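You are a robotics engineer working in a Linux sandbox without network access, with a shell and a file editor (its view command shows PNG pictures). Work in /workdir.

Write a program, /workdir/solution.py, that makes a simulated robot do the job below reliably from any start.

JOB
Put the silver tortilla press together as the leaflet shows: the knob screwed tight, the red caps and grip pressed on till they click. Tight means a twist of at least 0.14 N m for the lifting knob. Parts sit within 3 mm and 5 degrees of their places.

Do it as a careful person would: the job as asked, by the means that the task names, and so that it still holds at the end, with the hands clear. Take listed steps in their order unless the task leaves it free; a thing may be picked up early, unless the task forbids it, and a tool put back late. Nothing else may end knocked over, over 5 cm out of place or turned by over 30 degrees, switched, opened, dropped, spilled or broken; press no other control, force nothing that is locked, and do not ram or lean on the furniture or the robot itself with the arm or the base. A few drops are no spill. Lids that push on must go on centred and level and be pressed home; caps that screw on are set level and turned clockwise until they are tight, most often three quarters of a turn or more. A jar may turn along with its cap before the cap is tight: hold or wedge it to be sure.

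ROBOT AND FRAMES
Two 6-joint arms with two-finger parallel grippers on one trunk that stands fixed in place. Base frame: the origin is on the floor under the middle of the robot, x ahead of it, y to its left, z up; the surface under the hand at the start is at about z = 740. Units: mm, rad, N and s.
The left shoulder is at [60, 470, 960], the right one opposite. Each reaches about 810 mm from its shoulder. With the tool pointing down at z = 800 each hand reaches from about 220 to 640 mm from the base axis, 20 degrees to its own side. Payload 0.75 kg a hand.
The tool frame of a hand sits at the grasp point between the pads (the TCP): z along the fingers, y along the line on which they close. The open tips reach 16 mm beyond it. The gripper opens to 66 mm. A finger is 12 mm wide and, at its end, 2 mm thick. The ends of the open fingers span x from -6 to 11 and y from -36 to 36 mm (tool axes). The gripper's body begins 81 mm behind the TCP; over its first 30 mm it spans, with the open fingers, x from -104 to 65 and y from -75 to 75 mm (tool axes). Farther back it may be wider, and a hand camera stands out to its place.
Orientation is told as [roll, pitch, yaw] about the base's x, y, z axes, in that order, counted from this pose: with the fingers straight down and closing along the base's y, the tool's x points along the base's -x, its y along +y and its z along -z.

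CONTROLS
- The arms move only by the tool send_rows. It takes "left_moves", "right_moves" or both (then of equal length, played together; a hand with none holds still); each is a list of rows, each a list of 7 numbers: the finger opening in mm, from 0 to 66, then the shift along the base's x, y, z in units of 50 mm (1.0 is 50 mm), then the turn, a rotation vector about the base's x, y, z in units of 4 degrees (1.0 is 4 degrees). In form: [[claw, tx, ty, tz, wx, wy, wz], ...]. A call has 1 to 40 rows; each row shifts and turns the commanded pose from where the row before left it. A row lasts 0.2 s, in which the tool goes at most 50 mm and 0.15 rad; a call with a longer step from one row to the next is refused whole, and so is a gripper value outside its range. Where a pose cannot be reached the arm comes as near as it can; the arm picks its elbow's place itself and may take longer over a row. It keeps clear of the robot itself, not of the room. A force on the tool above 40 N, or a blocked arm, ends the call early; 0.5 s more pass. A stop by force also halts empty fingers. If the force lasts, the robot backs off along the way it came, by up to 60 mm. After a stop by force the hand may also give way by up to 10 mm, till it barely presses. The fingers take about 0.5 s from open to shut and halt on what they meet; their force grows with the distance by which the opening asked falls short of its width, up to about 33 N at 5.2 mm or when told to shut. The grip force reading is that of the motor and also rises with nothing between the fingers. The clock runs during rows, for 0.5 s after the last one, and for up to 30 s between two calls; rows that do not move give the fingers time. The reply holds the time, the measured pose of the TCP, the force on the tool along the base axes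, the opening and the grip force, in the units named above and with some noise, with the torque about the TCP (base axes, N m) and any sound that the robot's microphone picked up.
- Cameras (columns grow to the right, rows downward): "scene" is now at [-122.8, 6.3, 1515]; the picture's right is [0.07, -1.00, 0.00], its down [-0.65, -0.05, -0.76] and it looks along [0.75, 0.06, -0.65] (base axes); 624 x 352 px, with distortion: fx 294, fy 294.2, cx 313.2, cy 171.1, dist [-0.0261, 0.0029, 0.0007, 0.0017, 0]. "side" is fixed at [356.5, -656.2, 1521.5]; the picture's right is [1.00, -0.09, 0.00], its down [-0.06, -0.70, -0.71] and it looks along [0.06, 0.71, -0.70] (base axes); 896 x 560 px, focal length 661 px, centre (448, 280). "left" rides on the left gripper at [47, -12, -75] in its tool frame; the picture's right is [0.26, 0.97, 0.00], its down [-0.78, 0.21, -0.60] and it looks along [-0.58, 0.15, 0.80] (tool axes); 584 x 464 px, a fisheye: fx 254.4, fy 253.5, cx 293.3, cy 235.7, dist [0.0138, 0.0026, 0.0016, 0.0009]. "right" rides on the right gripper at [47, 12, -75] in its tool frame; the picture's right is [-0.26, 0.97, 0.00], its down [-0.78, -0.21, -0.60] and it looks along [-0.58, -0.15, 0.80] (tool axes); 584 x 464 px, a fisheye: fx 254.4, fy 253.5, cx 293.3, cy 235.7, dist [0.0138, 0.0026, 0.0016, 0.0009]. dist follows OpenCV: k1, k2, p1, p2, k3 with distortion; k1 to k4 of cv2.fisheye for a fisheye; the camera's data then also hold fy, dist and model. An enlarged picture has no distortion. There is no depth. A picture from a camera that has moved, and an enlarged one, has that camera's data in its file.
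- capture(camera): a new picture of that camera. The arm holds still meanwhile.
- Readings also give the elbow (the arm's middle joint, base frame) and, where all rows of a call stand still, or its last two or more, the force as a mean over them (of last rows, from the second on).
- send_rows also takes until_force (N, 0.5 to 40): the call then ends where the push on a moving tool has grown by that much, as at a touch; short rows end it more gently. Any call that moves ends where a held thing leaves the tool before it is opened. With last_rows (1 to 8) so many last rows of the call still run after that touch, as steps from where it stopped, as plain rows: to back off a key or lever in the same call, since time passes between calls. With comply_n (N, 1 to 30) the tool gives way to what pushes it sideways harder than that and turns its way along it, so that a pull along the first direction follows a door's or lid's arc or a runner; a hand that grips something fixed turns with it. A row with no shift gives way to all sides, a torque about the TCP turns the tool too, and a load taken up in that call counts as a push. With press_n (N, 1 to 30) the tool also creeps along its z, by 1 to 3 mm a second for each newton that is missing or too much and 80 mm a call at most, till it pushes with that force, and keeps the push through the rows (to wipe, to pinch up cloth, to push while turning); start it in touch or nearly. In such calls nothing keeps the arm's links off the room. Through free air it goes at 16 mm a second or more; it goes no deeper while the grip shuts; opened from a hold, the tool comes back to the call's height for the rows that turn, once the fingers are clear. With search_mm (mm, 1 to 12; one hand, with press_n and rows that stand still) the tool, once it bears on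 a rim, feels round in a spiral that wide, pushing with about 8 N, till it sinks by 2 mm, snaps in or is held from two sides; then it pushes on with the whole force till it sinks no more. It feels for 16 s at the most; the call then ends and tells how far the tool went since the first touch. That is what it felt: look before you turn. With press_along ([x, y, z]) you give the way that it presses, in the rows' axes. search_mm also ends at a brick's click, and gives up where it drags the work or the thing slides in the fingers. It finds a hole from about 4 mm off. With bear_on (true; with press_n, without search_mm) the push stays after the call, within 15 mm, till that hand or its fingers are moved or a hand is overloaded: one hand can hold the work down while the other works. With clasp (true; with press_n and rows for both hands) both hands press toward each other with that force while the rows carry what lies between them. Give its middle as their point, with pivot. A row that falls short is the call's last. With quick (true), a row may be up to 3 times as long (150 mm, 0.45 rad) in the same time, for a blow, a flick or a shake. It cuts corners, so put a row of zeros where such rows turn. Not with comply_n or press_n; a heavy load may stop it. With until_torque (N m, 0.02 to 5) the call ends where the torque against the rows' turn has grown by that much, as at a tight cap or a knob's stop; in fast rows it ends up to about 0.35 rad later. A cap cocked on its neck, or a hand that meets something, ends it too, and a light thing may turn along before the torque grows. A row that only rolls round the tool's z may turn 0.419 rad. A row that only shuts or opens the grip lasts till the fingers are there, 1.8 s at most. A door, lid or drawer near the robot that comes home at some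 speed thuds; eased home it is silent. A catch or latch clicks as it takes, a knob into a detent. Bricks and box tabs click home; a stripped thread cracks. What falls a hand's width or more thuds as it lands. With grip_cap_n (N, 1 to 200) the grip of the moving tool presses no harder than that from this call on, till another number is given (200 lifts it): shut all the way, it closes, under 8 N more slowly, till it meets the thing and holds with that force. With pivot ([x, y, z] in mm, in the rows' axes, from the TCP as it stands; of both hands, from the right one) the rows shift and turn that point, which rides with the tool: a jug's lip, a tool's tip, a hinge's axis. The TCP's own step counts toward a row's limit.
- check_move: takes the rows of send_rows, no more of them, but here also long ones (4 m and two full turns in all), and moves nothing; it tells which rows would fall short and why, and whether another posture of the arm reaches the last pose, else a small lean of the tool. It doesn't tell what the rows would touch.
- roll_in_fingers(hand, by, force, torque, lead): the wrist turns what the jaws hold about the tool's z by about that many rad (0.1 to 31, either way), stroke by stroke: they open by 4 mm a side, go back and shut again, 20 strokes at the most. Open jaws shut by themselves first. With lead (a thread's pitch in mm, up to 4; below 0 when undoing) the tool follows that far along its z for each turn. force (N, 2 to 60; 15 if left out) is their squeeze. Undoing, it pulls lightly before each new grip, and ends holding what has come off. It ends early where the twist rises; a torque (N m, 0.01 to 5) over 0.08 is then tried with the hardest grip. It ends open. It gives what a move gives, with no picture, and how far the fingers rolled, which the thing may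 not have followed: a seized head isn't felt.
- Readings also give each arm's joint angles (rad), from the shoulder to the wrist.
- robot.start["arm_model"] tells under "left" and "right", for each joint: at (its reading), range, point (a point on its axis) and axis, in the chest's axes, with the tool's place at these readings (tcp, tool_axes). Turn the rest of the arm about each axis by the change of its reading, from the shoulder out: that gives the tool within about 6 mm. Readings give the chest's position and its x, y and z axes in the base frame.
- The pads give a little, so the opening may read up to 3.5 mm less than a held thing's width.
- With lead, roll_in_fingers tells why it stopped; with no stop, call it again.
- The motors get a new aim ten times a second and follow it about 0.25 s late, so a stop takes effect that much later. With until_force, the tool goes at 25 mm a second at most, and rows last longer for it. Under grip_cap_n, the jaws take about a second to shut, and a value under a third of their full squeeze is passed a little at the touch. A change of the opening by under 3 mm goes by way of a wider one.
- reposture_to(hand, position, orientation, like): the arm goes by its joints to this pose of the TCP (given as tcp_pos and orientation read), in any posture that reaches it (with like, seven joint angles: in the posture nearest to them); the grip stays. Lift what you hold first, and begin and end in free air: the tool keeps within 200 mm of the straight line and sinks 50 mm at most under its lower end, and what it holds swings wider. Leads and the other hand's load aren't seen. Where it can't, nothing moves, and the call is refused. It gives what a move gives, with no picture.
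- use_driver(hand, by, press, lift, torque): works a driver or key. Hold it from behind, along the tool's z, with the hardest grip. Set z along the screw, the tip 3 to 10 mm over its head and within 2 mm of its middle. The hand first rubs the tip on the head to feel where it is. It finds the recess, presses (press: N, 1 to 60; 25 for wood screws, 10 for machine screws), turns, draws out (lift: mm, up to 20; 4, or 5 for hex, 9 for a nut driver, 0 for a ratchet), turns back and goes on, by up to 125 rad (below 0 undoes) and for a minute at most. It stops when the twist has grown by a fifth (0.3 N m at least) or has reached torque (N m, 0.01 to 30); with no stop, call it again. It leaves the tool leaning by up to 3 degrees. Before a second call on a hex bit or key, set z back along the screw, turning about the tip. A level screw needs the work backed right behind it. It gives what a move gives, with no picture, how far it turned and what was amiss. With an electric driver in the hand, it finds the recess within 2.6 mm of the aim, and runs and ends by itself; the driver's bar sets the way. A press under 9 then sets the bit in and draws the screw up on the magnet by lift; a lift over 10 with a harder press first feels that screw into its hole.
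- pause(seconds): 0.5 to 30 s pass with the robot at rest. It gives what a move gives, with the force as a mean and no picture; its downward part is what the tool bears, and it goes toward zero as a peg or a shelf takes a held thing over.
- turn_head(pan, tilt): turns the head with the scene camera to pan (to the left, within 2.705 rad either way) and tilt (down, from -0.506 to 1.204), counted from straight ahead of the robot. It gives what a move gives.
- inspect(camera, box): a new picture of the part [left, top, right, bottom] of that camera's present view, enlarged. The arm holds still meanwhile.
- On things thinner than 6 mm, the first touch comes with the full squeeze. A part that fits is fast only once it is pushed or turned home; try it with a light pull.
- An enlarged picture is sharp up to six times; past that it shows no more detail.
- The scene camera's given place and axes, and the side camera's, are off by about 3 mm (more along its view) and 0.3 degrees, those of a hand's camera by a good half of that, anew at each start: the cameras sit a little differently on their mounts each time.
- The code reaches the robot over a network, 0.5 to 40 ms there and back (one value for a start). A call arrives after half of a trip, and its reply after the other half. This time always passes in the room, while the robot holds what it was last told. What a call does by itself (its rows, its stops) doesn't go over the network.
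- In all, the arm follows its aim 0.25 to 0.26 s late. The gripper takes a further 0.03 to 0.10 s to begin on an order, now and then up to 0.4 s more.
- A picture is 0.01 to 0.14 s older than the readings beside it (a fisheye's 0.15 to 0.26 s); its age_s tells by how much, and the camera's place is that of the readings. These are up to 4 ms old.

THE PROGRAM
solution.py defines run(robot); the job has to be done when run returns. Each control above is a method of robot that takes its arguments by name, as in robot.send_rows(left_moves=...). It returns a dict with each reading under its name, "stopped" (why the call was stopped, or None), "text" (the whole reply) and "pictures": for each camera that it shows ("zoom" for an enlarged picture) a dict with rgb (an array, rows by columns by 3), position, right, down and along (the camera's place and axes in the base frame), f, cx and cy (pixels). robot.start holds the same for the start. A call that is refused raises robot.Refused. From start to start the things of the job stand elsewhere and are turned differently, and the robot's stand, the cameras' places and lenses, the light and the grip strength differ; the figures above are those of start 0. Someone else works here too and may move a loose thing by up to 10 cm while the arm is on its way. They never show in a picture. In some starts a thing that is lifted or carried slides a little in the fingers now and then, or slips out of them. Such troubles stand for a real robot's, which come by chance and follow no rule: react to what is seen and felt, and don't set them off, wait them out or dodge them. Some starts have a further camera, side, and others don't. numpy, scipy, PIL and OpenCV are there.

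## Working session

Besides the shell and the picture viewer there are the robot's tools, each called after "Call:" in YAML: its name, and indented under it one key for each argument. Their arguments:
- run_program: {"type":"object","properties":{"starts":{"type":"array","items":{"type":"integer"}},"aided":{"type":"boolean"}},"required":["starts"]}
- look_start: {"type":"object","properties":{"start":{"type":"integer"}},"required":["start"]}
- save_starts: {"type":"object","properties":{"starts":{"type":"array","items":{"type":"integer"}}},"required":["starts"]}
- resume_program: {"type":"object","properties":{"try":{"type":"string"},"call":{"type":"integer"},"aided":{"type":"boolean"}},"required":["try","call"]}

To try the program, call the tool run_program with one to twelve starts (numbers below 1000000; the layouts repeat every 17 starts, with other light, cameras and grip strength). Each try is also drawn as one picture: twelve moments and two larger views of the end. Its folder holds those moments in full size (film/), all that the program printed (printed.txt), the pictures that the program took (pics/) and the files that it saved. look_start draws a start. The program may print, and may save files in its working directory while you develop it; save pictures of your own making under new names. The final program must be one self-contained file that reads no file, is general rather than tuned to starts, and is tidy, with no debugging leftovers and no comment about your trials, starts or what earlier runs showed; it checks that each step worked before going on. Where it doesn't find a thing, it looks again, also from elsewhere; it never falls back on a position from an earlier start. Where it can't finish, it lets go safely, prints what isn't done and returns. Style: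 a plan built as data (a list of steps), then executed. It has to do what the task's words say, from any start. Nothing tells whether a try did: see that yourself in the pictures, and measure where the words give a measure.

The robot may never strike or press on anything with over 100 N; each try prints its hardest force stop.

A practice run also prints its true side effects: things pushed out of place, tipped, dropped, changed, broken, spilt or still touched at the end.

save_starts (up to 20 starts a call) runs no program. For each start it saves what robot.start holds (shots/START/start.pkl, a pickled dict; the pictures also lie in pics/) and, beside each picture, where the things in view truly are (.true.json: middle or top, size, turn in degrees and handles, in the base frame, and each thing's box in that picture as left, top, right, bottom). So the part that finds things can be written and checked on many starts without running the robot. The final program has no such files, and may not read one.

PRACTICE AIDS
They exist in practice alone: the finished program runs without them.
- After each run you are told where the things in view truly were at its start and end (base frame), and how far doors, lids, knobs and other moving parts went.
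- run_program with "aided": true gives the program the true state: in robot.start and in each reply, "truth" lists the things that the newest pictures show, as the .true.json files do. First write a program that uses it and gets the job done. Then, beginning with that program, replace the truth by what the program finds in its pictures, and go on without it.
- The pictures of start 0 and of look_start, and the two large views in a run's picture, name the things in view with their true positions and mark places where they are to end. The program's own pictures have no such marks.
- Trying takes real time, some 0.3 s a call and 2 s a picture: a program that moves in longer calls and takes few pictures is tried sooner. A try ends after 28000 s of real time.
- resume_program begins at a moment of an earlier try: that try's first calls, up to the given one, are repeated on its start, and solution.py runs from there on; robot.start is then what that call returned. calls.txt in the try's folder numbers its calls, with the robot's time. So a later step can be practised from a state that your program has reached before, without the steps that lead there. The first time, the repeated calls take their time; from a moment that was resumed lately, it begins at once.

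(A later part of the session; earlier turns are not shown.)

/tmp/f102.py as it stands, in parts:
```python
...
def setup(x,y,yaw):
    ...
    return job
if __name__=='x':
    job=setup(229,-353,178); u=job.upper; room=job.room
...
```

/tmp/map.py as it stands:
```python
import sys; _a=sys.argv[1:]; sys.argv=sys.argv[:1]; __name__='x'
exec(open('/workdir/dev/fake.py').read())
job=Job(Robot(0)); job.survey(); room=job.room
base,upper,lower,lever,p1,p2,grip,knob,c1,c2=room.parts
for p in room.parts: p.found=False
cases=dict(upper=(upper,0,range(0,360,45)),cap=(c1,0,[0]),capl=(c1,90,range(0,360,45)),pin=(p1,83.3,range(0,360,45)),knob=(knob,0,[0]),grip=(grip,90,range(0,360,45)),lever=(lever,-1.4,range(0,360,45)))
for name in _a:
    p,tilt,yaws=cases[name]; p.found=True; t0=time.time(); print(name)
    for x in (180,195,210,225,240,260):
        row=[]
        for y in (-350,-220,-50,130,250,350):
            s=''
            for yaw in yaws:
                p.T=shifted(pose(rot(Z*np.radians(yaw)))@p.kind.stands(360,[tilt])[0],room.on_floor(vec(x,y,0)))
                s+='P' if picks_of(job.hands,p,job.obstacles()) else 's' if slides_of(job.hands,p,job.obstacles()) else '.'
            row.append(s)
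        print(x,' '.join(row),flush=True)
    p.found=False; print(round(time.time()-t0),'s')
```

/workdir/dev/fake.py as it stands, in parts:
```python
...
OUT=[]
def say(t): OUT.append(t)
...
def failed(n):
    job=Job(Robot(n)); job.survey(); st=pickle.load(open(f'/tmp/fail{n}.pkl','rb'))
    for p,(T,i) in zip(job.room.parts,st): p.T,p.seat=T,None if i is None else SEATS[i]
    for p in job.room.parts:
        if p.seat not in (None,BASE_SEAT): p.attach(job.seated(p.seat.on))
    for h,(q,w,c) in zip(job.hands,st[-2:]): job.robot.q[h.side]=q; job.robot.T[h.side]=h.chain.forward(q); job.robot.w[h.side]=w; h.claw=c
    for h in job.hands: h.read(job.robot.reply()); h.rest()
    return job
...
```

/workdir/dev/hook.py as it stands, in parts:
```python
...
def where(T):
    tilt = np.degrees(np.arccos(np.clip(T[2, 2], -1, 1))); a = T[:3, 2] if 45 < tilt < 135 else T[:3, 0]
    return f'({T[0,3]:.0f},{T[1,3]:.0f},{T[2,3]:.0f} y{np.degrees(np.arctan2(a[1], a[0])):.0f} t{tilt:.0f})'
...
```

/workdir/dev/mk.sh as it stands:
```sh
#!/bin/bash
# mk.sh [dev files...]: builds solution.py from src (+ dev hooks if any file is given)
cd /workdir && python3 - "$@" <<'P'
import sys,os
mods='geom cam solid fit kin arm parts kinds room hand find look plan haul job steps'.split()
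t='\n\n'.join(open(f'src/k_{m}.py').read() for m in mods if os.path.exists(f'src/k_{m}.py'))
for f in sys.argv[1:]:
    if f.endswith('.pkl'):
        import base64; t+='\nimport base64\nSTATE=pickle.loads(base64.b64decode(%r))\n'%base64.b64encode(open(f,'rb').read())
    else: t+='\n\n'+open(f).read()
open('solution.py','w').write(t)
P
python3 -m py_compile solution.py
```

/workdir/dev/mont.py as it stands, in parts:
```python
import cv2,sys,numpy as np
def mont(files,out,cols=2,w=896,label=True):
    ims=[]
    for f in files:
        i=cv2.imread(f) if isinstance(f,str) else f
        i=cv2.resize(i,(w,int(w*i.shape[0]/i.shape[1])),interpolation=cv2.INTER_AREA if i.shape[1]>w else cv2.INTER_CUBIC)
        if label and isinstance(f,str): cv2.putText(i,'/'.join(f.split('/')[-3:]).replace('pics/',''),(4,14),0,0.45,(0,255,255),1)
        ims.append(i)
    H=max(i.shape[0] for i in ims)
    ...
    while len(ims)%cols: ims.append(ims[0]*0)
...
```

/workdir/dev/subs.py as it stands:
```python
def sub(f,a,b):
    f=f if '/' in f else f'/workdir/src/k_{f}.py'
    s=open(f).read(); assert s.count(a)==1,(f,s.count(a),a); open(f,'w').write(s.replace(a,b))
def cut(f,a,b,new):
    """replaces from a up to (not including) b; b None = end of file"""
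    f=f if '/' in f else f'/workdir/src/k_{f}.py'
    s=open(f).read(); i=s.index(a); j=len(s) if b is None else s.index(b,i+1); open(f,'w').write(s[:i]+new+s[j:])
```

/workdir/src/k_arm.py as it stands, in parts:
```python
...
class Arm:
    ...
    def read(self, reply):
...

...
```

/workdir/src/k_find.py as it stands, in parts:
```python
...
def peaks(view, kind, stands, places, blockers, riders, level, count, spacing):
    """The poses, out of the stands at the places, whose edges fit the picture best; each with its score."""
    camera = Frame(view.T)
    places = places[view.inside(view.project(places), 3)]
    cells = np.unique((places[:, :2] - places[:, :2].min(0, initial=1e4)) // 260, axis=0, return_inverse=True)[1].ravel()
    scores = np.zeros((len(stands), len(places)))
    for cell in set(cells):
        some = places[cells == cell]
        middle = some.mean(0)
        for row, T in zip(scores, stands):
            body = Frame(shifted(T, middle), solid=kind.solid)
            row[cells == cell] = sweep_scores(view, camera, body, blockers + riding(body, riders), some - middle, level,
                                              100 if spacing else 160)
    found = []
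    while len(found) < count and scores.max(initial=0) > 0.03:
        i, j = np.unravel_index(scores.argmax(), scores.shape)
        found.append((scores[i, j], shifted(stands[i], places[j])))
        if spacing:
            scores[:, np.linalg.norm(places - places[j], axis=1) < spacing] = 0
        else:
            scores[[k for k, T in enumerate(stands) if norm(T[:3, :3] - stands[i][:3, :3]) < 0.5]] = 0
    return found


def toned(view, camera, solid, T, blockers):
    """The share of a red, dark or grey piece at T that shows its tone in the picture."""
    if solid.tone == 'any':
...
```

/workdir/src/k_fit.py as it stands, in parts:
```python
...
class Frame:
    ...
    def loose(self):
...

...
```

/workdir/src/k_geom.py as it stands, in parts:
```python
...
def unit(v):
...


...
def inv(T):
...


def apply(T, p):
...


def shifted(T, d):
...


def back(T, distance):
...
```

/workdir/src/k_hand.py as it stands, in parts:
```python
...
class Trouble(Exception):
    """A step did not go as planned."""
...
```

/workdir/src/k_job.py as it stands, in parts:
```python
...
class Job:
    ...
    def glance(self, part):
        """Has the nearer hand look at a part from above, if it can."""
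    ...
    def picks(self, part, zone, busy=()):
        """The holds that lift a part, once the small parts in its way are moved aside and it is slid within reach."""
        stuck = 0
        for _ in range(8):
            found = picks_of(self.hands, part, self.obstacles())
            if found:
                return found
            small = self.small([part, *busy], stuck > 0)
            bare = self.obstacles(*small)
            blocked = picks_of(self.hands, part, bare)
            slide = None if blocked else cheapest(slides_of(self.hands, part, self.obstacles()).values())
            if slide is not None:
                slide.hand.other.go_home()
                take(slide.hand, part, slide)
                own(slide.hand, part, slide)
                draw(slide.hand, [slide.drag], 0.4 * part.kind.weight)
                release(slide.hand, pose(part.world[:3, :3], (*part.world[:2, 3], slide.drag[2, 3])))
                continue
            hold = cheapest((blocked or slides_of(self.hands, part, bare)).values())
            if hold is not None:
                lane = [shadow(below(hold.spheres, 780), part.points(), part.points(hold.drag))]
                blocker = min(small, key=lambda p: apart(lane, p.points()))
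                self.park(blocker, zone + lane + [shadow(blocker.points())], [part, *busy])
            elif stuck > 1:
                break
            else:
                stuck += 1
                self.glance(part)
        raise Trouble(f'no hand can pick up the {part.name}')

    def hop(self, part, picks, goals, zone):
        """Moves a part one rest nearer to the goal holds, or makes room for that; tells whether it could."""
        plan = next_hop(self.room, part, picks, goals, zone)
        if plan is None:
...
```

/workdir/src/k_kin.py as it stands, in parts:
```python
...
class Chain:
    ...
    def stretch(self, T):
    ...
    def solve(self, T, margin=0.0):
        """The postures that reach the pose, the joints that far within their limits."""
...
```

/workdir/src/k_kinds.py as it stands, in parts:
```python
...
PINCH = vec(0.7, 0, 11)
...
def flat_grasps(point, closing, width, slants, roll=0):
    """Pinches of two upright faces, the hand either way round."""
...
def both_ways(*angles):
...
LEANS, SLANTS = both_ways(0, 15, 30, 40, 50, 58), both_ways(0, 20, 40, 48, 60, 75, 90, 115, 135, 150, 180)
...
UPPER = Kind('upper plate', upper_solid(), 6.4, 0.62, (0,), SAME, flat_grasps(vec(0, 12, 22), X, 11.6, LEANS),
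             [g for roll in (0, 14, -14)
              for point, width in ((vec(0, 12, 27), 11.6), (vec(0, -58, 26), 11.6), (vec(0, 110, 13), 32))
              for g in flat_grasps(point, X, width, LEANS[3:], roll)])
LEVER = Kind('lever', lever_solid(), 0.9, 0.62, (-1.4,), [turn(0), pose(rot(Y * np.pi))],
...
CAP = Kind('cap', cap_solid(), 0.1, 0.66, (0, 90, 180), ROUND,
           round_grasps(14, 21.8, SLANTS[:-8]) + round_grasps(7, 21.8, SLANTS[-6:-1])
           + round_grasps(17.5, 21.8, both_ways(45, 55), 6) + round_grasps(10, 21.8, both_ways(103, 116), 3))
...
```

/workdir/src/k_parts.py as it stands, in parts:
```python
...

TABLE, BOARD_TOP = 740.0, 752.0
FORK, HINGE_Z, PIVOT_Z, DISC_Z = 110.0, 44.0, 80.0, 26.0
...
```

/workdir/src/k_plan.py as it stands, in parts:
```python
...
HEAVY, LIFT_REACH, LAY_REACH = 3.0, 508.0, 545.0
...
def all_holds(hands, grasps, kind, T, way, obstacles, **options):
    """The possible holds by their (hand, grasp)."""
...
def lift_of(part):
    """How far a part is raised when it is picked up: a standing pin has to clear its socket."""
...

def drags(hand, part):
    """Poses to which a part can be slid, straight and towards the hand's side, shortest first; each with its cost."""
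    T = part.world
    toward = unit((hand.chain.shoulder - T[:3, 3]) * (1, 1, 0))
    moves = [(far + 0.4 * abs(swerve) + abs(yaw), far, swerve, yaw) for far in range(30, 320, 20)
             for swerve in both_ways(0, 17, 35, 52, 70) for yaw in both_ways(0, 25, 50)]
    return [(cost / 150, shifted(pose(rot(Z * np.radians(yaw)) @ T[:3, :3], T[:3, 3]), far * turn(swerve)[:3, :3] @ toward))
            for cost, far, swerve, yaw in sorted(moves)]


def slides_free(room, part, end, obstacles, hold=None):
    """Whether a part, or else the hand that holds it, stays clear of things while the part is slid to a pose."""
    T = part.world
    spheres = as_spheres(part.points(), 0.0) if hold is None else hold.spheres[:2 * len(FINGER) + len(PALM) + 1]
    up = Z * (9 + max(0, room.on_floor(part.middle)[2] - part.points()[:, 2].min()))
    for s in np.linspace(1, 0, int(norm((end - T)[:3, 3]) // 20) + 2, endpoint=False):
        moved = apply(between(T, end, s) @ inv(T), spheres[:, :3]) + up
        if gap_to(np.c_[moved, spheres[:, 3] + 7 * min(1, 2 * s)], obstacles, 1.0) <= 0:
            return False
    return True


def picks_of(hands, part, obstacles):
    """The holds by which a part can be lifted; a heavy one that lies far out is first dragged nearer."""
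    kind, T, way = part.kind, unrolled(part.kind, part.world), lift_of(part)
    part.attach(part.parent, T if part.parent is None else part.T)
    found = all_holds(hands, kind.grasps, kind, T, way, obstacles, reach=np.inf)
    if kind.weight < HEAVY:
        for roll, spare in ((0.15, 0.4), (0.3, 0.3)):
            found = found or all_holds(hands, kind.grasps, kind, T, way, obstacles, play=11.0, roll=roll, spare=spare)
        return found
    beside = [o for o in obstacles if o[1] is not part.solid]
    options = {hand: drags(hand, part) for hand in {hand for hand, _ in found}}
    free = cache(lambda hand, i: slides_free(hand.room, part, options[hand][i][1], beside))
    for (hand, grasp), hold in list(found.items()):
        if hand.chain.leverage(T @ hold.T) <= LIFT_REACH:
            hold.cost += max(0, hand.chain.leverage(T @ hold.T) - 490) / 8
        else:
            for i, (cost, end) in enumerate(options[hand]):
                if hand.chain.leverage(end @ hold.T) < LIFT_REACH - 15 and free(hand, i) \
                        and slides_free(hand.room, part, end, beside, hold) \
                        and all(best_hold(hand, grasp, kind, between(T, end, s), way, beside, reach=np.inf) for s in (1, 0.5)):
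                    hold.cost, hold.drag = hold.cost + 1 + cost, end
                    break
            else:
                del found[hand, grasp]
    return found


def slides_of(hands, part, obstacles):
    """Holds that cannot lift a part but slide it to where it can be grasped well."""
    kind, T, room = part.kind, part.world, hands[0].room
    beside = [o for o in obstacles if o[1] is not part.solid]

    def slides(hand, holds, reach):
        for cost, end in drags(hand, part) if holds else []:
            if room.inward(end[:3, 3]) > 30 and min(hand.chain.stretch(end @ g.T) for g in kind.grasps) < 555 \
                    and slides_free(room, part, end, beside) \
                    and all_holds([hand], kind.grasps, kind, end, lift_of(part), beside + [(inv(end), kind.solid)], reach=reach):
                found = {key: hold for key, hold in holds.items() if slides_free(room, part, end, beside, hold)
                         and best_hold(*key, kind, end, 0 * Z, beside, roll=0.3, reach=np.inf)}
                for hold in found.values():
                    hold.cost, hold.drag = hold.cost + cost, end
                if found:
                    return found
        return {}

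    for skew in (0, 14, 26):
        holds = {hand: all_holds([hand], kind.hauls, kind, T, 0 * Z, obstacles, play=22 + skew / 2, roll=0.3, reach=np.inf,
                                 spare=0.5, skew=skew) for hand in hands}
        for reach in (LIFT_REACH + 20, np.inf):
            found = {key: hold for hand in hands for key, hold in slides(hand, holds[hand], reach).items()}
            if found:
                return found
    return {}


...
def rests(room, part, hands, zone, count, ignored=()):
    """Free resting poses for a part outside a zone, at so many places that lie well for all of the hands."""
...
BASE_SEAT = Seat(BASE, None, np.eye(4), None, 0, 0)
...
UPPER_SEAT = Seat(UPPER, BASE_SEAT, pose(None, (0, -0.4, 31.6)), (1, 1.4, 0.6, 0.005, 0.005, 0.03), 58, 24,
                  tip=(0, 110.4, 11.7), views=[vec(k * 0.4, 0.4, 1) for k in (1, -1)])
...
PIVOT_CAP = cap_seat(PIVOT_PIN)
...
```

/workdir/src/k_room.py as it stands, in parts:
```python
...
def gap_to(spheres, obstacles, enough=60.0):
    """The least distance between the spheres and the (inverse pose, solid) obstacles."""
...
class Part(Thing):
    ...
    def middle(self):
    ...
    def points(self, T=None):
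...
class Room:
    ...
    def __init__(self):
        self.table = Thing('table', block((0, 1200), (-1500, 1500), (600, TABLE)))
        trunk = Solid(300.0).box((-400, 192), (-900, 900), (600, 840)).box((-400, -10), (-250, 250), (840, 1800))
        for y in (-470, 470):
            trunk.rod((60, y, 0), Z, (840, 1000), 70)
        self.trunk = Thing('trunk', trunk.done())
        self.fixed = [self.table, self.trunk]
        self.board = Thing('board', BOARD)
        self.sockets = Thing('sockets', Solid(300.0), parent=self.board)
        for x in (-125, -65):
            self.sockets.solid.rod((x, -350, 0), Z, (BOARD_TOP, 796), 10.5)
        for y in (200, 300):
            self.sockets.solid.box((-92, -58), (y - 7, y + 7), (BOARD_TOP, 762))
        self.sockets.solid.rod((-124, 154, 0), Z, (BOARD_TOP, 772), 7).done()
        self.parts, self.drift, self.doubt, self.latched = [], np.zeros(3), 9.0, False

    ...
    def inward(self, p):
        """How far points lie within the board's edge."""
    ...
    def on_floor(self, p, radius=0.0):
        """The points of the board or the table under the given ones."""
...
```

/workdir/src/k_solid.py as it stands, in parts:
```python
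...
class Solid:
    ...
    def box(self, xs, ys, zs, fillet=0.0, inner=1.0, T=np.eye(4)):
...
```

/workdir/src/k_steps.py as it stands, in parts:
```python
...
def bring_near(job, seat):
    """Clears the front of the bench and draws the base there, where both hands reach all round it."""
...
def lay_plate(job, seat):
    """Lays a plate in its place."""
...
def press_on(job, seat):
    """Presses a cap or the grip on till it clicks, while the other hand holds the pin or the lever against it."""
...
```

```bash
cd /workdir; cp -r src old/src_051; python3 - <<'E'
exec(open('dev/subs.py').read())
sub('plan','''    """Poses to which a part can be slid, straight and towards the hand's side, shortest first; each with its cost."""
    T = part.world
    toward = unit((hand.chain.shoulder - T[:3, 3]) * (1, 1, 0))
''','''    """Poses to which a part can be slid, towards the hand's side or out from the trunk, shortest first; with costs."""
    T = part.world
    toward = X if by_trunk(part) else unit((hand.chain.shoulder - T[:3, 3]) * (1, 1, 0))
''')
sub('plan','''def drags(hand, part):''','''def by_trunk(part):
    """Whether a part lies so close in that the overhang of the trunk may keep the hands from it."""
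    return part.middle[0] < TRUNK_FRONT + 60


def drags(hand, part):''')
sub('plan','''    up = Z * (9 + max(0, room.on_floor(part.middle)[2] - part.points()[:, 2].min()))
''','''    up = Z * (9 + max(0, room.on_floor(part.middle)[2] - part.points()[:, 2].min()))
    if hold is None and by_trunk(part):
        obstacles = [o for o in obstacles if o[1] is not room.trunk.solid]
''')
sub('plan','''            if room.inward(end[:3, 3]) > 30 and min(hand.chain.stretch(end @ g.T) for g in kind.grasps) < 555 \\
                    and slides_free(room, part, end, beside) \\
''','''            if (end[0, 3] > TRUNK_FRONT + 75 if by_trunk(part) else room.inward(end[:3, 3]) > 30) \\
                    and min(hand.chain.stretch(end @ g.T) for g in kind.grasps) < 555 and slides_free(room, part, end, beside) \\
''')
sub('kinds','flat_grasps(point, X, width, LEANS[3:], roll)','flat_grasps(point, X, width, LEANS, roll)')
sub('room','.box((-400, 192), (-900, 900)','.box((-400, TRUNK_FRONT), (-900, 900)')
sub('parts','TABLE, BOARD_TOP = 740.0, 752.0','TABLE, BOARD_TOP, TRUNK_FRONT = 740.0, 752.0, 192.0')
E
awk 'length>130{print FILENAME": "FNR": "length}' src/k_*.py
cat >> /tmp/f102.py <<'E'
    for (h,g),v in slides_of(job.hands,u,job.obstacles()).items(): print('slide',h.side,apply(g.T,PINCH),g.slant,g.cost,round(v.cost,2),where(v.drag),gap_to(v.spheres,[(inv(room.trunk.world),room.trunk.solid)]))
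E
sed -i 's/for y in (-350,-220,-50,130,250,350)/for y in (-350,-50,250)/' /tmp/map.py
(time python3 /tmp/f102.py | grep '^slide ') & timeout 200 python3 /tmp/map.py upper; wait
```

```text
slide right [ 0. 12. 27.] 0 2.0 2.68 (280,-332,178) 8.57754559333128
slide right [ 0. 12. 27.] 0 2.0 2.7 (280,-332,178) 8.493786801245193
slide right [ 0. 12. 27.] 15 2.0 3.24 (280,-332,178) 8.66175590402662
slide right [ 0. 12. 27.] 15 2.0 3.6 (280,-332,178) 7.684697199797483
slide right [ 0. 12. 27.] -15 2.0 3.63 (280,-332,178) 6.308468436397874
slide right [  0. -58.  26.] 0 2.0 2.68 (280,-332,178) 11.020510362531468
slide right [  0. -58.  26.] 0 2.0 2.71 (280,-332,178) 10.936751570445466
slide right [  0. -58.  26.] 15 2.0 3.38 (280,-332,178) 8.844423914529102
slide right [  0. -58.  26.] 15 2.0 3.74 (280,-332,178) 6.684697199784978
slide right [  0. -58.  26.] -15 2.0 3.78 (280,-332,178) 6.6846971998398885
slide right [  0. -58.  26.] -15 2.0 3.47 (280,-332,178) 8.5203463820977
upper
180 .sss..ss .sss.sss .sss.sss
195 .sPs.sss .sPs.sss .sPs.sss
210 .sPP.sPs .PPP.sPs .PPP.sPs
225 sPPPsPPP sPPPsPPP sPPPsPPP
240 PPPPPPPP PPPPPPPP PPPPPPPP
260 PPPPPPPP PPPPPPPP PPPPPPPP
32 s
real	0m1.993s
user	0m1.718s
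sys	0m0.117s
```

```bash
cd /workdir; python3 - <<'E'
exec(open('dev/subs.py').read())
sub('kinds','for roll in (0, 14, -14)','for roll in both_ways(0, 14, 26)')
sub('plan','''    kind, T, room = part.kind, part.world, hands[0].room
''','''    kind, T, room, roll = part.kind, part.world, hands[0].room, 0.5 if by_trunk(part) else 0.3
''')
sub('plan','0 * Z, beside, roll=0.3, reach=np.inf)}','0 * Z, beside, roll=roll, reach=np.inf)}')
sub('plan','play=22 + skew / 2, roll=0.3, reach=np.inf,','play=22 + skew / 2, roll=roll, reach=np.inf,')
sub('plan','''        for roll, spare in ((0.15, 0.4), (0.3, 0.3)):''','''        for roll, spare in [(0.15, 0.4), (0.3, 0.3)] + [(0.55, 0.3)] * by_trunk(part):''')
sub('plan','''    return part.middle[0] < TRUNK_FRONT + 60''','''    return bool(part.middle[0] < TRUNK_FRONT + 60)''')
E
awk 'length>130{print FILENAME": "FNR": "length}' src/k_*.py
(timeout 200 python3 /tmp/map.py cap knob pin grip capl > /tmp/m2.txt) & timeout 200 python3 /tmp/map.py upper; wait; cat /tmp/m2.txt
```

```text
upper
180 .sss..ss .sss.sss .sss.sss
195 .sPs.sss .sPs.sss .sPs.sss
210 .sPP.sPs .PPP.sPs .PPP.sPs
225 sPPPsPPP sPPPsPPP sPPPsPPP
240 PPPPPPPP PPPPPPPP PPPPPPPP
260 PPPPPPPP PPPPPPPP PPPPPPPP
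46 s
cap
180 . . .
195 . . .
210 P P P
225 P P P
240 P P P
260 P P P
8 s
knob
180 . . .
195 . . .
210 P P P
225 P P P
240 P P P
260 P P P
6 s
pin
180 ..P..... ..P..... ..P.....
195 .PPP.... .PPP.... .PPP....
210 .PPP.... .PPP.... .PPP....
225 .PPP.... .PPP.... .PPP....
240 PPPPP.P. PPPPP.P. PPPPP.P.
260 PPPPPPPP PPPPPPPP PPPPPPPP
9 s
grip
180 ........ ........ ........
195 ..P..... ..P..... ..P.....
210 .PPP.... .PPP.... .PPP....
225 PPPPP.P. PPPPP.P. PPPPP.P.
240 PPPPPPPP PPPPPPP. PPPPPPPP
260 PPPPPPPP PPPPPPPP PPPPPPPP
8 s
capl
180 ........ ........ ........
195 ..P..... ..P..... ..P.....
210 ..P...P. .PPP..P. ..PP..P.
225 .PPP..PP .PPP.PPP .PPP.PPP
240 .PPP.PPP .PPP.PPP .PPP.PPP
260 .PPP.PPP .PPP.PPP .PPP.PPP
14 s
```

```bash
cd /workdir; python3 - <<'E'
exec(open('dev/subs.py').read())
sub('kinds','for roll in both_ways(0, 14, 26)','for roll in (0, 14, -14)')
sub('plan','''    kind, T, room, roll = part.kind, part.world, hands[0].room, 0.5 if by_trunk(part) else 0.3
''','''    kind, T, room = part.kind, part.world, hands[0].room
''')
sub('plan','0 * Z, beside, roll=roll, reach=np.inf)}','0 * Z, beside, roll=0.3, reach=np.inf)}')
sub('plan','play=22 + skew / 2, roll=roll, reach=np.inf,','play=22 + skew / 2, roll=0.3, reach=np.inf,')
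sub('plan','''        for roll, spare in [(0.15, 0.4), (0.3, 0.3)] + [(0.55, 0.3)] * by_trunk(part):''','''        for roll, spare in ((0.15, 0.4), (0.3, 0.3)):''')
sub('plan','''    return bool(part.middle[0] < TRUNK_FRONT + 60)''','''    return part.middle[0] < TRUNK_FRONT + 60''')
E
diff -r old/src_051 src
cat > /tmp/g102.py <<'E'
__name__='y'
exec(open('/tmp/f102.py').read().split("if __name__=='x'")[0])
for x,y,yaw in ((229,-353,178),(215,-340,20),(225,-330,0)):
    job=setup(x,y,yaw); del OUT[:]
    try: lay_plate(job,UPPER_SEAT); say(' OK')
    except Exception: say(traceback.format_exc())
    print(''.join(OUT).replace('\n   ',' | '),flush=True)
E
(timeout 250 python3 dev/stress2.py s 213 > /tmp/s213.txt 2>&1) & timeout 200 python3 /tmp/g102.py; timeout 150 python3 dev/stress2.py s 233; wait; cat /tmp/s213.txt
```

```text
diff -r old/src_051/k_kinds.py src/k_kinds.py
63c63
<               for g in flat_grasps(point, X, width, LEANS[3:], roll)])
---
>               for g in flat_grasps(point, X, width, LEANS, roll)])
diff -r old/src_051/k_parts.py src/k_parts.py
3c3
< TABLE, BOARD_TOP = 740.0, 752.0
---
> TABLE, BOARD_TOP, TRUNK_FRONT = 740.0, 752.0, 192.0
diff -r old/src_051/k_plan.py src/k_plan.py
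76a77,81
> def by_trunk(part):
>     """Whether a part lies so close in that the overhang of the trunk may keep the hands from it."""
>     return part.middle[0] < TRUNK_FRONT + 60
> 
> 
78c83
<     """Poses to which a part can be slid, straight and towards the hand's side, shortest first; each with its cost."""
---
>     """Poses to which a part can be slid, towards the hand's side or out from the trunk, shortest first; with costs."""
80c85
<     toward = unit((hand.chain.shoulder - T[:3, 3]) * (1, 1, 0))
---
>     toward = X if by_trunk(part) else unit((hand.chain.shoulder - T[:3, 3]) * (1, 1, 0))
91a97,98
>     if hold is None and by_trunk(part):
>         obstacles = [o for o in obstacles if o[1] is not room.trunk.solid]
133,134c140,141
<             if room.inward(end[:3, 3]) > 30 and min(hand.chain.stretch(end @ g.T) for g in kind.grasps) < 555 \
<                     and slides_free(room, part, end, beside) \
---
>             if (end[0, 3] > TRUNK_FRONT + 75 if by_trunk(part) else room.inward(end[:3, 3]) > 30) \
>                     and min(hand.chain.stretch(end @ g.T) for g in kind.grasps) < 555 and slides_free(room, part, end, beside) \
diff -r old/src_051/k_room.py src/k_room.py
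97c97
<         trunk = Solid(300.0).box((-400, 192), (-900, 900), (600, 840)).box((-400, -10), (-250, 250), (840, 1800))
---
>         trunk = Solid(300.0).box((-400, TRUNK_FRONT), (-900, 900), (600, 840)).box((-400, -10), (-250, 250), (840, 1800))
 | R upper(230,-332,178) s0 c2.7 drag(280,-332,178) | R upper(280,-332,178) s30 c2.3 =>c2.4 rho502 w OK
 | R upper(222,-359,20) s0 c2.7 drag(272,-359,20) | R upper(272,-359,20) s30 c1.3 =>c2.4 rho502 w OK
 | R upper(225,-351,0) s0 c3.1 drag(275,-351,-0) | R upper(275,-351,0) s0 c2.7 =>c5.2 rho529 w OK
== 233 (12): cpu 77 sim 635 looks 126  | R knob(416,-162,-3) s0 c0.3 ->(314,-226,45)[moved upper plate (569,-100,-90)->(587,-27,-89)] | R upper(587,-27,-89) s40 c1.2 drag(503,-98,-89)[moved upper plate (506,-97,-84)->(558,-140,-89)] | R upper(558,-140,-89) s15 c2.5 drag(428,-136,-89) ->(305,-344,30) | R pin(450,-235,-13) s-60 c0.4 ->(273,29,-60 t83) | L pin(268,26,-60 t83) s90 c0.3 ->(432,315,90 t83) | R pin(510,-236,5) s-60 c0.4 ->(273,29,-60 t83) | L pin(272,32,-61 t83) s90 c0.3 ->(272,180,60 t83) | L base(438,107,-104) s-40 c0.3 | R base(403,35,-57) s40 c1.4 | L lower(616,449,99) s0 c0.4 =>c0.4 w | R upper(306,-340,37) s15 c0.4 =>c2.7 rho509 w | L pin(272,180,62 t83) s-75 c0.4 =>c0.5 w | R cap(707,-294,15) s-40 c1.2 =>c1.4 w | R knob(313,-223,48) s0 c0.3 =>c0.3 | L lever(498,475,179) s0 c0.3 | L pin(436,317,88 t83) s-75 c0.4 =>c0.3 w
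 !!! no hand can pick up the cap @ press_on:400 bring:221 fetch:282 picks:218
== 213 (9): cpu 94 sim 137 looks 30  | L grip(357,125,-4) s0 c0.3 ->(379,684,30) | R cap(366,-39,15) s0 c0.3 ->(321,-196,30)[moved upper plate (555,-10,-90)->(476,-20,-86)] | L knob(330,-133,9 t180) s135 c2.5 ->(300,-3,-90 t90)[moved knob (303,-3,-93 t90)->(232,51,-69 t90)] | R knob(232,51,-69 t90) s-40 c1.9 ->(261,-236,45) | R cap(318,-199,30) s-40 c0.4 ->(320,164,-90) | R cap(385,-186,3) s40 c0.9 ->(260,164,105)
 !!! there is no place to set the upper plate aside @ bring_near:290 park:264
```

```bash
cd /workdir; cat > /tmp/h.py <<'E'
import sys; sys.argv=sys.argv[:1]; __name__='x'
exec(open('/workdir/dev/fake.py').read())
import shutil
def load(seed):
    shutil.copy(f'/tmp/fail{seed}.pkl',f'/tmp/fail{seed%17}.pkl'); return failed(seed%17)
job=load(233); room=job.room
for p in room.parts: print(p.name,where(p.world),p.middle)
cap=[p for p in job.loose() if p.kind is CAP][0]; print(room.board.T[:3,3])
for d in (0,-3,-6,-10):
    T=shifted(cap.T,d*X); h=job.hands[1]
    print(d,[(g.slant,g.cost,round(min(h.chain.stretch(T@t@g.T) for t in CAP.turns))) for g in CAP.grasps if 30<g.slant<70], len(all_holds(job.hands,CAP.grasps,CAP,T,45*Z,job.obstacles(cap)+[(inv(T),CAP.solid)],play=11,roll=.3,spare=.3)))
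print('noboard',[(g.slant,g.cost) for h,g in all_holds(job.hands,CAP.grasps,CAP,cap.T,45*Z,job.obstacles(room.board),play=11,roll=.3,spare=.3)])
print('none',[(g.slant,g.cost) for h,g in all_holds(job.hands,CAP.grasps,CAP,cap.T,45*Z,[],play=11,roll=.3,spare=.3)])
for t in room.fixed:
    print(t.name,len(all_holds(job.hands,CAP.grasps,CAP,cap.T,45*Z,[(inv(t.world),t.solid)],play=11,roll=.3,spare=.3)))
job=load(213); room=job.room
for p in room.parts: print(p.name,where(p.world),p.middle)
E
python3 /tmp/h.py
```

```text
base (367,-37,-90) [362. -37. 792.]
upper plate (363,-37,-90) [381. -37. 799.]
lower plate (364,-37,-90) [362. -37. 786.]
lever (249,-37,-90) [343. -37. 823.]
pin (249,-73,90 t90) [249. -33. 814.]
pin (471,-72,90 t90) [471. -32. 802.]
grip (377,323,2) [377. 323. 779.]
knob (327,10,-90) [325.  10. 798.]
cap (471,-61,-90 t90) [471. -70. 802.]
cap (756,-257,0) [ 756. -257.  749.]
[567. 110.  -0.]
0 [(40, 0, 594), (48, 0, 575), (60, 0, 555), (45, 6, 582), (55, 6, 561)] 0
-3 [(40, 0, 592), (48, 0, 572), (60, 0, 552), (45, 6, 579), (55, 6, 559)] 1
-6 [(40, 0, 589), (48, 0, 570), (60, 0, 549), (45, 6, 576), (55, 6, 556)] 2
-10 [(40, 0, 585), (48, 0, 566), (60, 0, 545), (45, 6, 572), (55, 6, 552)] 2
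noboard []
none []
table 0
trunk 0
board 0
sockets 0
leaflet 0
wall 0
back wall 0
jars 0
boxes 0
base (561,204,-90) [561. 204. 798.]
upper plate (476,-20,-86) [497. -19. 772.]
lower plate (636,500,92) [636. 500. 766.]
lever (487,563,179) [486. 468. 770.]
pin (498,-145,-14) [ 498. -145.  792.]
pin (438,-146,14) [ 438. -145.  792.]
grip (380,680,31) [380. 680. 780.]
knob (266,-238,45) [ 266. -238.  753.]
cap (323,159,-89) [323. 159. 749.]
cap (258,167,105) [258. 167. 749.]
```

```bash
cd /workdir; cat > /tmp/h.py <<'E'
import sys; sys.argv=sys.argv[:1]; __name__='x'
exec(open('/workdir/dev/fake.py').read())
import shutil
def load(seed):
    shutil.copy(f'/tmp/fail{seed}.pkl',f'/tmp/fail{seed%17}.pkl'); return failed(seed%17)
job=load(233); room=job.room
cap=[p for p in job.loose() if p.kind is CAP][0]; h=job.hands[1]
np.set_printoptions(precision=2)
for d in (-6,0,4,8,12):
    T=shifted(cap.T,d*X)
    print(d,[[(g.slant,g.cost) for _,g in all_holds(job.hands,CAP.grasps,CAP,T,lift*Z,job.obstacles(cap)+[(inv(T),CAP.solid)],play=11,roll=.3,spare=sp) if g.slant>0] for sp,lift in ((.3,45),(0,45),(0,25))])
for g in CAP.grasps:
    if 30<g.slant<70:
        A=min((cap.T@t@g.T for t in CAP.turns),key=h.chain.stretch)
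        print(g.slant,[(round(h.chain.stretch(B)),[round(q[4],2) for q in h.chain.solve(B)]) for B in (A,back(A,50),shifted(A,45*Z))])
E
python3 /tmp/h.py
```

```text
-6 [[(45, 6), (55, 6)], [(45, 6), (55, 6)], [(45, 6), (55, 6)]]
0 [[], [(55, 6)], [(55, 6)]]
4 [[], [(55, 6)], [(55, 6)]]
8 [[], [], []]
12 [[], [], []]
40 [(594, []), (561, [np.float64(0.47)]), (593, [np.float64(0.66)])]
48 [(575, [np.float64(0.3), np.float64(-0.3)]), (535, [np.float64(0.19), np.float64(-0.19)]), (572, [np.float64(0.36), np.float64(-0.36)])]
60 [(555, [np.float64(0.09), np.float64(-0.09)]), (508, [np.float64(0.21), np.float64(-0.21)]), (548, [np.float64(0.05), np.float64(-0.05)])]
45 [(582, [np.float64(0.41)]), (544, [np.float64(0.3), np.float64(-0.3)]), (579, [np.float64(0.47)])]
55 [(561, [np.float64(0.09), np.float64(-0.09)]), (517, [np.float64(0.06), np.float64(-0.06)]), (557, [np.float64(0.14), np.float64(-0.14)])]
```

```bash
cd /workdir; cat > /tmp/h.py <<'E'
import sys; sys.argv=sys.argv[:1]; __name__='x'
exec(open('/workdir/dev/fake.py').read())
import shutil
def load(seed):
    shutil.copy(f'/tmp/fail{seed}.pkl',f'/tmp/fail{seed%17}.pkl'); return failed(seed%17)
job=load(213); room=job.room
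_nh=next_hop
def next_hop(room,part,picks,goals,zone,ignored=()):
    t0=time.time(); r=_nh(room,part,picks,goals,zone,ignored)
    both=job.hands
    print('hop',part.name,[(h.side[0],g.slant) for h,g in picks],'goals',[(h.side[0],g.slant) for h,g in goals],'ign',len(ignored),'->',r and where(r[1]),round(time.time()-t0))
    if r is None:
        print(' station',where(job.station),' rests',[[where(T) for T in rests(room,part,hs,zone,4*len(hs),ignored)] for hs in (both[:1],both[1:],both)])
    return r
try: bring_near(job,BASE_SEAT); say(' OK')
except Exception as e: say(repr(e))
print(''.join(OUT).replace('\n   ',' | '))
E
timeout 200 python3 /tmp/h.py | cut -c1-900
```

```text
hop upper plate [('r', 15), ('r', 15), ('r', 30), ('r', 30), ('r', 40), ('r', 40), ('r', 50)] goals [('r', 0), ('r', 0), ('r', -15), ('r', -15), ('r', -30), ('r', -30), ('r', -40), ('r', -50)] ign 0 -> None 6
 station (400,-37,90)  rests [['(338,689,180)', '(289,270,30)', '(289,306,150)', '(289,330,30)', '(289,366,150)', '(289,610,30)'], ['(638,-301,120)', '(602,-301,-120)', '(678,-282,60)', '(642,-282,-60)', '(718,-301,120)', '(682,-301,-120)', '(758,-282,60)', '(722,-282,-60)', '(730,-289,-30)'], ['(289,270,30)', '(289,306,150)', '(289,330,30)', '(289,366,150)', '(289,390,30)', '(289,426,150)', '(638,-282,60)', '(602,-282,-60)', '(289,450,30)', '(289,486,150)', '(698,-282,60)', '(662,-282,-60)', '(289,510,30)', '(289,546,150)', '(758,-282,60)', '(722,-282,-60)', '(730,-289,-30)']]
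hop upper plate [('r', 15), ('r', 15), ('r', 30), ('r', 30), ('r', 40), ('r', 40), ('r', 50)] goals [('r', 0), ('r', 0), ('r', -15), ('r', -15), ('r', -30), ('r', -30), ('r', -40), ('r', -50)] ign 4 -> None 6
 station (400,-37,90)  rests [['(289,230,30)', '(289,266,150)', '(338,688,-90)', '(289,290,30)', '(289,326,150)', '(318,669,180)', '(298,648,-90)', '(300,638,-60)'], ['(638,-301,120)', '(602,-301,-120)', '(678,-282,60)', '(642,-282,-60)', '(718,-301,120)', '(682,-301,-120)', '(758,-282,60)', '(722,-282,-60)', '(730,-289,-30)'], ['(289,230,30)', '(289,266,150)', '(289,290,30)', '(289,326,150)', '(289,350,30)', '(289,386,150)', '(289,410,30)', '(289,446,150)', '(638,-282,60)', '(602,-282,-60)', '(289,470,30)', '(289,506,150)', '(698,-282,60)', '(662,-282,-60)', '(289,530,30)', '(289,566,150)']]
hop upper plate [('r', 15), ('r', 15), ('r', 30), ('r', 30), ('r', 40), ('r', 40), ('r', 50)] goals [] ign 0 -> None 8
 station (400,-37,90)  rests [['(338,689,180)', '(289,270,30)', '(289,306,150)', '(289,330,30)', '(289,366,150)', '(289,610,30)'], ['(638,-301,120)', '(602,-301,-120)', '(678,-282,60)', '(642,-282,-60)', '(718,-301,120)', '(682,-301,-120)', '(758,-282,60)', '(722,-282,-60)', '(730,-289,-30)'], ['(289,270,30)', '(289,306,150)', '(289,330,30)', '(289,366,150)', '(289,390,30)', '(289,426,150)', '(638,-282,60)', '(602,-282,-60)', '(289,450,30)', '(289,486,150)', '(698,-282,60)', '(662,-282,-60)', '(289,510,30)', '(289,546,150)', '(758,-282,60)', '(722,-282,-60)', '(730,-289,-30)']]
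hop upper plate [('r', 15), ('r', 15), ('r', 30), ('r', 30), ('r', 40), ('r', 40), ('r', 50)] goals [] ign 4 -> None 7
 station (400,-37,90)  rests [['(289,230,30)', '(289,266,150)', '(338,688,-90)', '(289,290,30)', '(289,326,150)', '(318,669,180)', '(298,648,-90)', '(300,638,-60)'], ['(638,-301,120)', '(602,-301,-120)', '(678,-282,60)', '(642,-282,-60)', '(718,-301,120)', '(682,-301,-120)', '(758,-282,60)', '(722,-282,-60)', '(730,-289,-30)'], ['(289,230,30)', '(289,266,150)', '(289,290,30)', '(289,326,150)', '(289,350,30)', '(289,386,150)', '(289,410,30)', '(289,446,150)', '(638,-282,60)', '(602,-282,-60)', '(289,470,30)', '(289,506,150)', '(698,-282,60)', '(662,-282,-60)', '(289,530,30)', '(289,566,150)']]
Trouble('there is no place to set the upper plate aside')
```

```bash
cd /workdir; python3 - <<'E'
exec(open('dev/subs.py').read())
sub('job','''                self.glance(part)
        raise Trouble(f'no hand can pick up the {part.name}')
''','''                self.glance(part)
        barely = all_holds(self.hands, part.kind.grasps, part.kind, part.world, lift_of(part), self.obstacles(), 11.0, 0.3, 0)
        if not barely:
            raise Trouble(f'no hand can pick up the {part.name}')
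        return barely
''')
sub('job','''        barely = all_holds(self.hands, part.kind.grasps, part.kind, part.world, lift_of(part), self.obstacles(), 11.0, 0.3, 0)
''','''        barely = all_holds(self.hands, part.kind.grasps, part.kind, part.world, lift_of(part), self.obstacles(),
                           play=11.0, roll=0.15 if part.kind.weight > HEAVY else 0.3, spare=0.0)
''')
E
awk 'length>130{print FILENAME": "FNR": "length}' src/k_*.py
cat > /tmp/h.py <<'E'
import sys; sys.argv=sys.argv[:1]; __name__='x'
exec(open('/workdir/dev/fake.py').read())
import shutil
def load(seed):
    shutil.copy(f'/tmp/fail{seed}.pkl',f'/tmp/fail{seed%17}.pkl'); return failed(seed%17)
job=load(233); room=job.room
try: press_on(job,PIVOT_CAP); say(' OK')
except Exception as e: say(traceback.format_exc())
print(''.join(OUT).replace('\n   ',' | '))
E
timeout 200 python3 /tmp/h.py | cut -c1-900; dev/mk.sh
```

```text
 | R cap(756,-257,0) s55 c10.7 ->(288,-151,120) | R cap(288,-151,120) s40 c0.7 =>c0.8 w OK
```

```bash
cd /workdir; python3 dev/mont.py 3 584 runs/051_start102/pics/310_right.png runs/051_start102/pics/340_right.png runs/051_start102/pics/343_right.png
```

```text
(no output)
```

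View /workdir/pics/a.png

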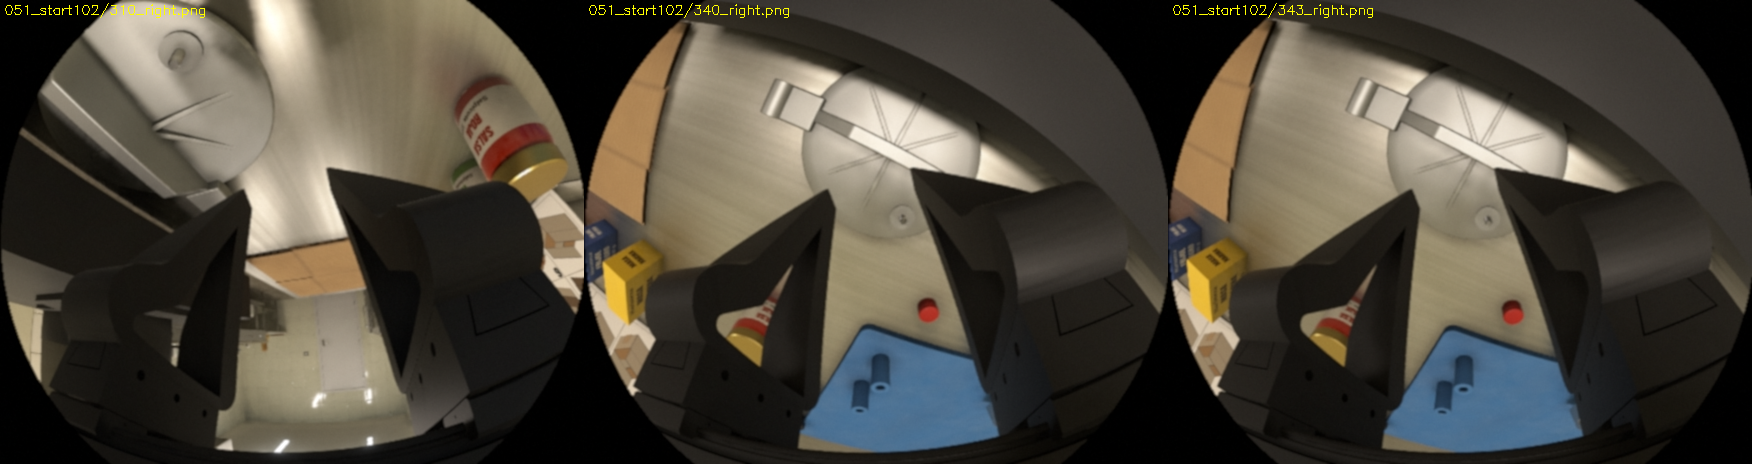

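```bash
cd /workdir; python3 - <<'E'
exec(open('dev/subs.py').read())
sub('plan','''def by_trunk(part):
    """Whether a part lies so close in that the overhang of the trunk may keep the hands from it."""
    return part.middle[0] < TRUNK_FRONT + 60
''','''def under_trunk(part, T=None, margin=-6.0):
    """Whether a part reaches in under the overhang of the trunk."""
    return part.points(T)[:, 0].min() < TRUNK_FRONT + margin
''')
sub('plan','toward = X if by_trunk(part)','toward = X if under_trunk(part)')
sub('plan','if hold is None and by_trunk(part):','if hold is None and under_trunk(part):')
sub('plan','(end[0, 3] > TRUNK_FRONT + 75 if by_trunk(part) else','(not under_trunk(part, end, 10.0) if under_trunk(part) else')
sub('plan','''        return found
    beside = [o for o in obstacles if o[1] is not part.solid]
    options''','''        return found
    if under_trunk(part):
        return {}
    beside = [o for o in obstacles if o[1] is not part.solid]
    options''')
sub('plan','"""The holds by which a part can be lifted; a heavy one that lies far out is first dragged nearer."""','"""The holds by which a part can be lifted; a heavy one is first dragged nearer if it lies far out."""')
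E
awk 'length>130{print FILENAME": "FNR": "length}' src/k_*.py
sed -i 's/for x in (180,195,210,225,240,260)/for x in (195,210,225,240,260,280)/' /tmp/map.py
timeout 200 python3 /tmp/g102.py & timeout 250 python3 /tmp/map.py upper; wait
```

```text
 | R upper(230,-332,178) s0 c2.8 drag(300,-332,178) | R upper(300,-332,178) s30 c1.0 =>c2.4 rho502 w OK
 | R upper(222,-359,20) s0 c2.8 drag(292,-359,20) | R upper(292,-359,20) s30 c0.6 =>c2.4 rho502 w OK
 | R upper(225,-351,0) s0 c3.2 drag(295,-351,-0) | R upper(295,-351,0) s30 c0.6 =>c2.4 rho502 w OK
upper
195 .sss.sss .sss.sss .sss.sss
210 .sss.sss .sss.sss .sss.sss
225 ssssssss ssssssss ssssssss
240 ssssssss ssssssss ssssssss
260 ssssssss ssssssss ssssssss
280 PPsPPsss PPsPPsss PPsPPsss
51 s
```

```bash
cd /workdir; dev/mk.sh; cp solution.py old/solution_final_052.py; (python3 dev/fake.py 0 5 2>&1 | cut -c1-260) & (python3 dev/fake.py 2 9 2>&1 | cut -c1-260); wait
```

```text
The tortilla press is put together.
== 0: cpu 48 sim 785 looks 170  | R cap(358,-180,-12) s0 c0.3 ->(355,-214,30) | R cap(460,-157,6) s0 c0.3 ->(295,-214,45) | R upper(570,-108,-90) s30 c2.2 drag(466,-143,-90) ->(315,-353,180) | R pin(451,-245,-10) s-60 c0.4 ->(274,20,-60 t83) | L pin(274,20,-60
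The tortilla press is put together.
== 5: cpu 35 sim 717 looks 155  | R cap(342,-131,10) s0 c0.3 ->(310,-230,45) | R upper(518,-111,-84) s15 c2.0 drag(434,-143,-84) ->(301,-348,30) | R pin(446,-240,9) s-60 c0.4 ->(289,24,-60 t83) | L pin(289,24,-60 t83) s90 c0.3 ->(253,210,30 t83) | R pin(506,-2
The tortilla press is put together.
== 2: cpu 61 sim 843 looks 183  | L grip(629,300,-15) s-20 c0.4 ->(355,303,-30) | L knob(349,118,-0) s0 c0.3 ->(355,223,-45) | R cap(485,-22,-17) s20 c0.3 ->(355,-177,-75) | R upper(623,-41,-94) s40 c1.9 drag(483,-93,-94) | R upper(483,-93,-94) s40 c2.2 drag(4
The tortilla press is put together.
== 9: cpu 45 sim 775 looks 163  | L grip(356,129,-4) s0 c0.3 ->(378,688,30) | R cap(365,-35,15) s0 c0.3 ->(320,-192,30) | L upper(554,-6,-90) s50 c1.2 drag(474,35,-115) | L upper(474,35,-115) s30 c1.9 drag(426,85,-115) ->(289,390,30) | R pin(497,-141,-14) s-60
```

Call:
run_program:
  starts: [102]

```text
start 102: the program ran to its end; ended at 1222 s after 894 calls; force stops 0; side effects: none; picture: runs/052_start102/film.png
truly, at the start (base frame, mm): press base middle [558.0, 137.0, 798.0], turned -74.0 degrees; lower press plate middle [668.0, 466.0, 766.0], turned -115.0 degrees; upper press plate middle [588.0, -105.0, 772.0], turned -90.0 degrees; press lever middle [497.0, 376.0, 770.0], turned -180.0 degrees; pivot pin middle [447.0, -240.0, 792.0], turned -90.0 degrees; pivot pin middle [507.0, -240.0, 792.0], turned -90.0 degrees; pin cap middle [356.0, -176.0, 749.0], turned 55.0 degrees; pin cap middle [457.0, -153.0, 761.0], turned -89.0 degrees; lever grip middle [430.0, 387.0, 791.0], turned -92.0 degrees; lifting knob middle [679.0, -291.0, 753.0], turned 86.0 degrees; brown carton left top flap middle [382.0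, -665.0, 748.0], turned to 0.0 degrees (shut 90.0, open 0.0); brown carton left wall middle [297.0, -665.0, 748.0], turned to 2.0 degrees (shut 90.0, open 0.0); brown carton middle [297.0, -695.0, 742.0], turned -90.0 degrees; brown carton front top flap middle [386.0, -695.0, 742.0], turned to 0.0 degrees (shut 90.0, open 0.0); black bean box middle [497.0, -685.0, 772.0], turned -5.0 degrees; brown carton left bottom flap middle [212.0, -665.0, 748.0], turned to 0.0 degrees (shut 90.0, open 0.0)
truly, at the end (base frame, mm): press base middle [360.0, -9.0, 793.0], turned -83.0 degrees; lower press plate middle [361.0, -9.0, 787.0], turned 97.0 degrees; upper press plate middle [379.0, -5.0, 801.0], turned -84.0 degrees; press lever middle [342.0, -11.0, 825.0], turned -83.0 degrees; pivot pin middle [468.0, 9.0, 802.0], turned 6.0 degrees; pivot pin middle [248.0, -18.0, 814.0], turned 11.0 degrees; pin cap middle [473.0, -28.0, 802.0], turned -173.0 degrees; pin cap middle [252.0, -55.0, 815.0], turned -173.0 degrees; lever grip middle [450.0, 3.0, 836.0], turned 108.0 degrees; lifting knob middle [319.0, 36.0, 800.0], turned -104.0 degrees; red salsa jar middle [452.0, -385.0, 776.0], turned -100.0 degrees; green salsa jar middle [472.0, -475.0, 776.0], turned -98.0 degrees; brown carton left wall middle [297.0, -665.0, 748.0], turned to 2.0 degrees (shut 90.0, open 0.0); brown carton left bottom flap middle [212.0, -665.0, 748.0], turned to 0.0 degrees (shut 90.0, open 0.0); masa flour box middle [492.0, -580.0, 777.0], turned -7.0 degrees; brown carton left top flap middle [382.0, -665.0, 748.0], turned to 0.0 degrees (shut 90.0, open 0.0)
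truly, parts that move: brown carton left top flap turns from 90 (shut) to 0 (open) degrees: 0 at the start, 0 to 0 on the way, 0 at the end; brown carton left wall turns from 90 (shut) to 0 (open) degrees: 2 at the start, 2 to 2 on the way, 2 at the end; brown carton front top flap turns from 90 (shut) to 0 (open) degrees: 0 at the start, 0 to 0 on the way, 0 at the end; brown carton left bottom flap turns from 90 (shut) to 0 (open) degrees: 0 at the start, 0 to 0 on the way, 0 at the end
The tortilla press is put together.
```

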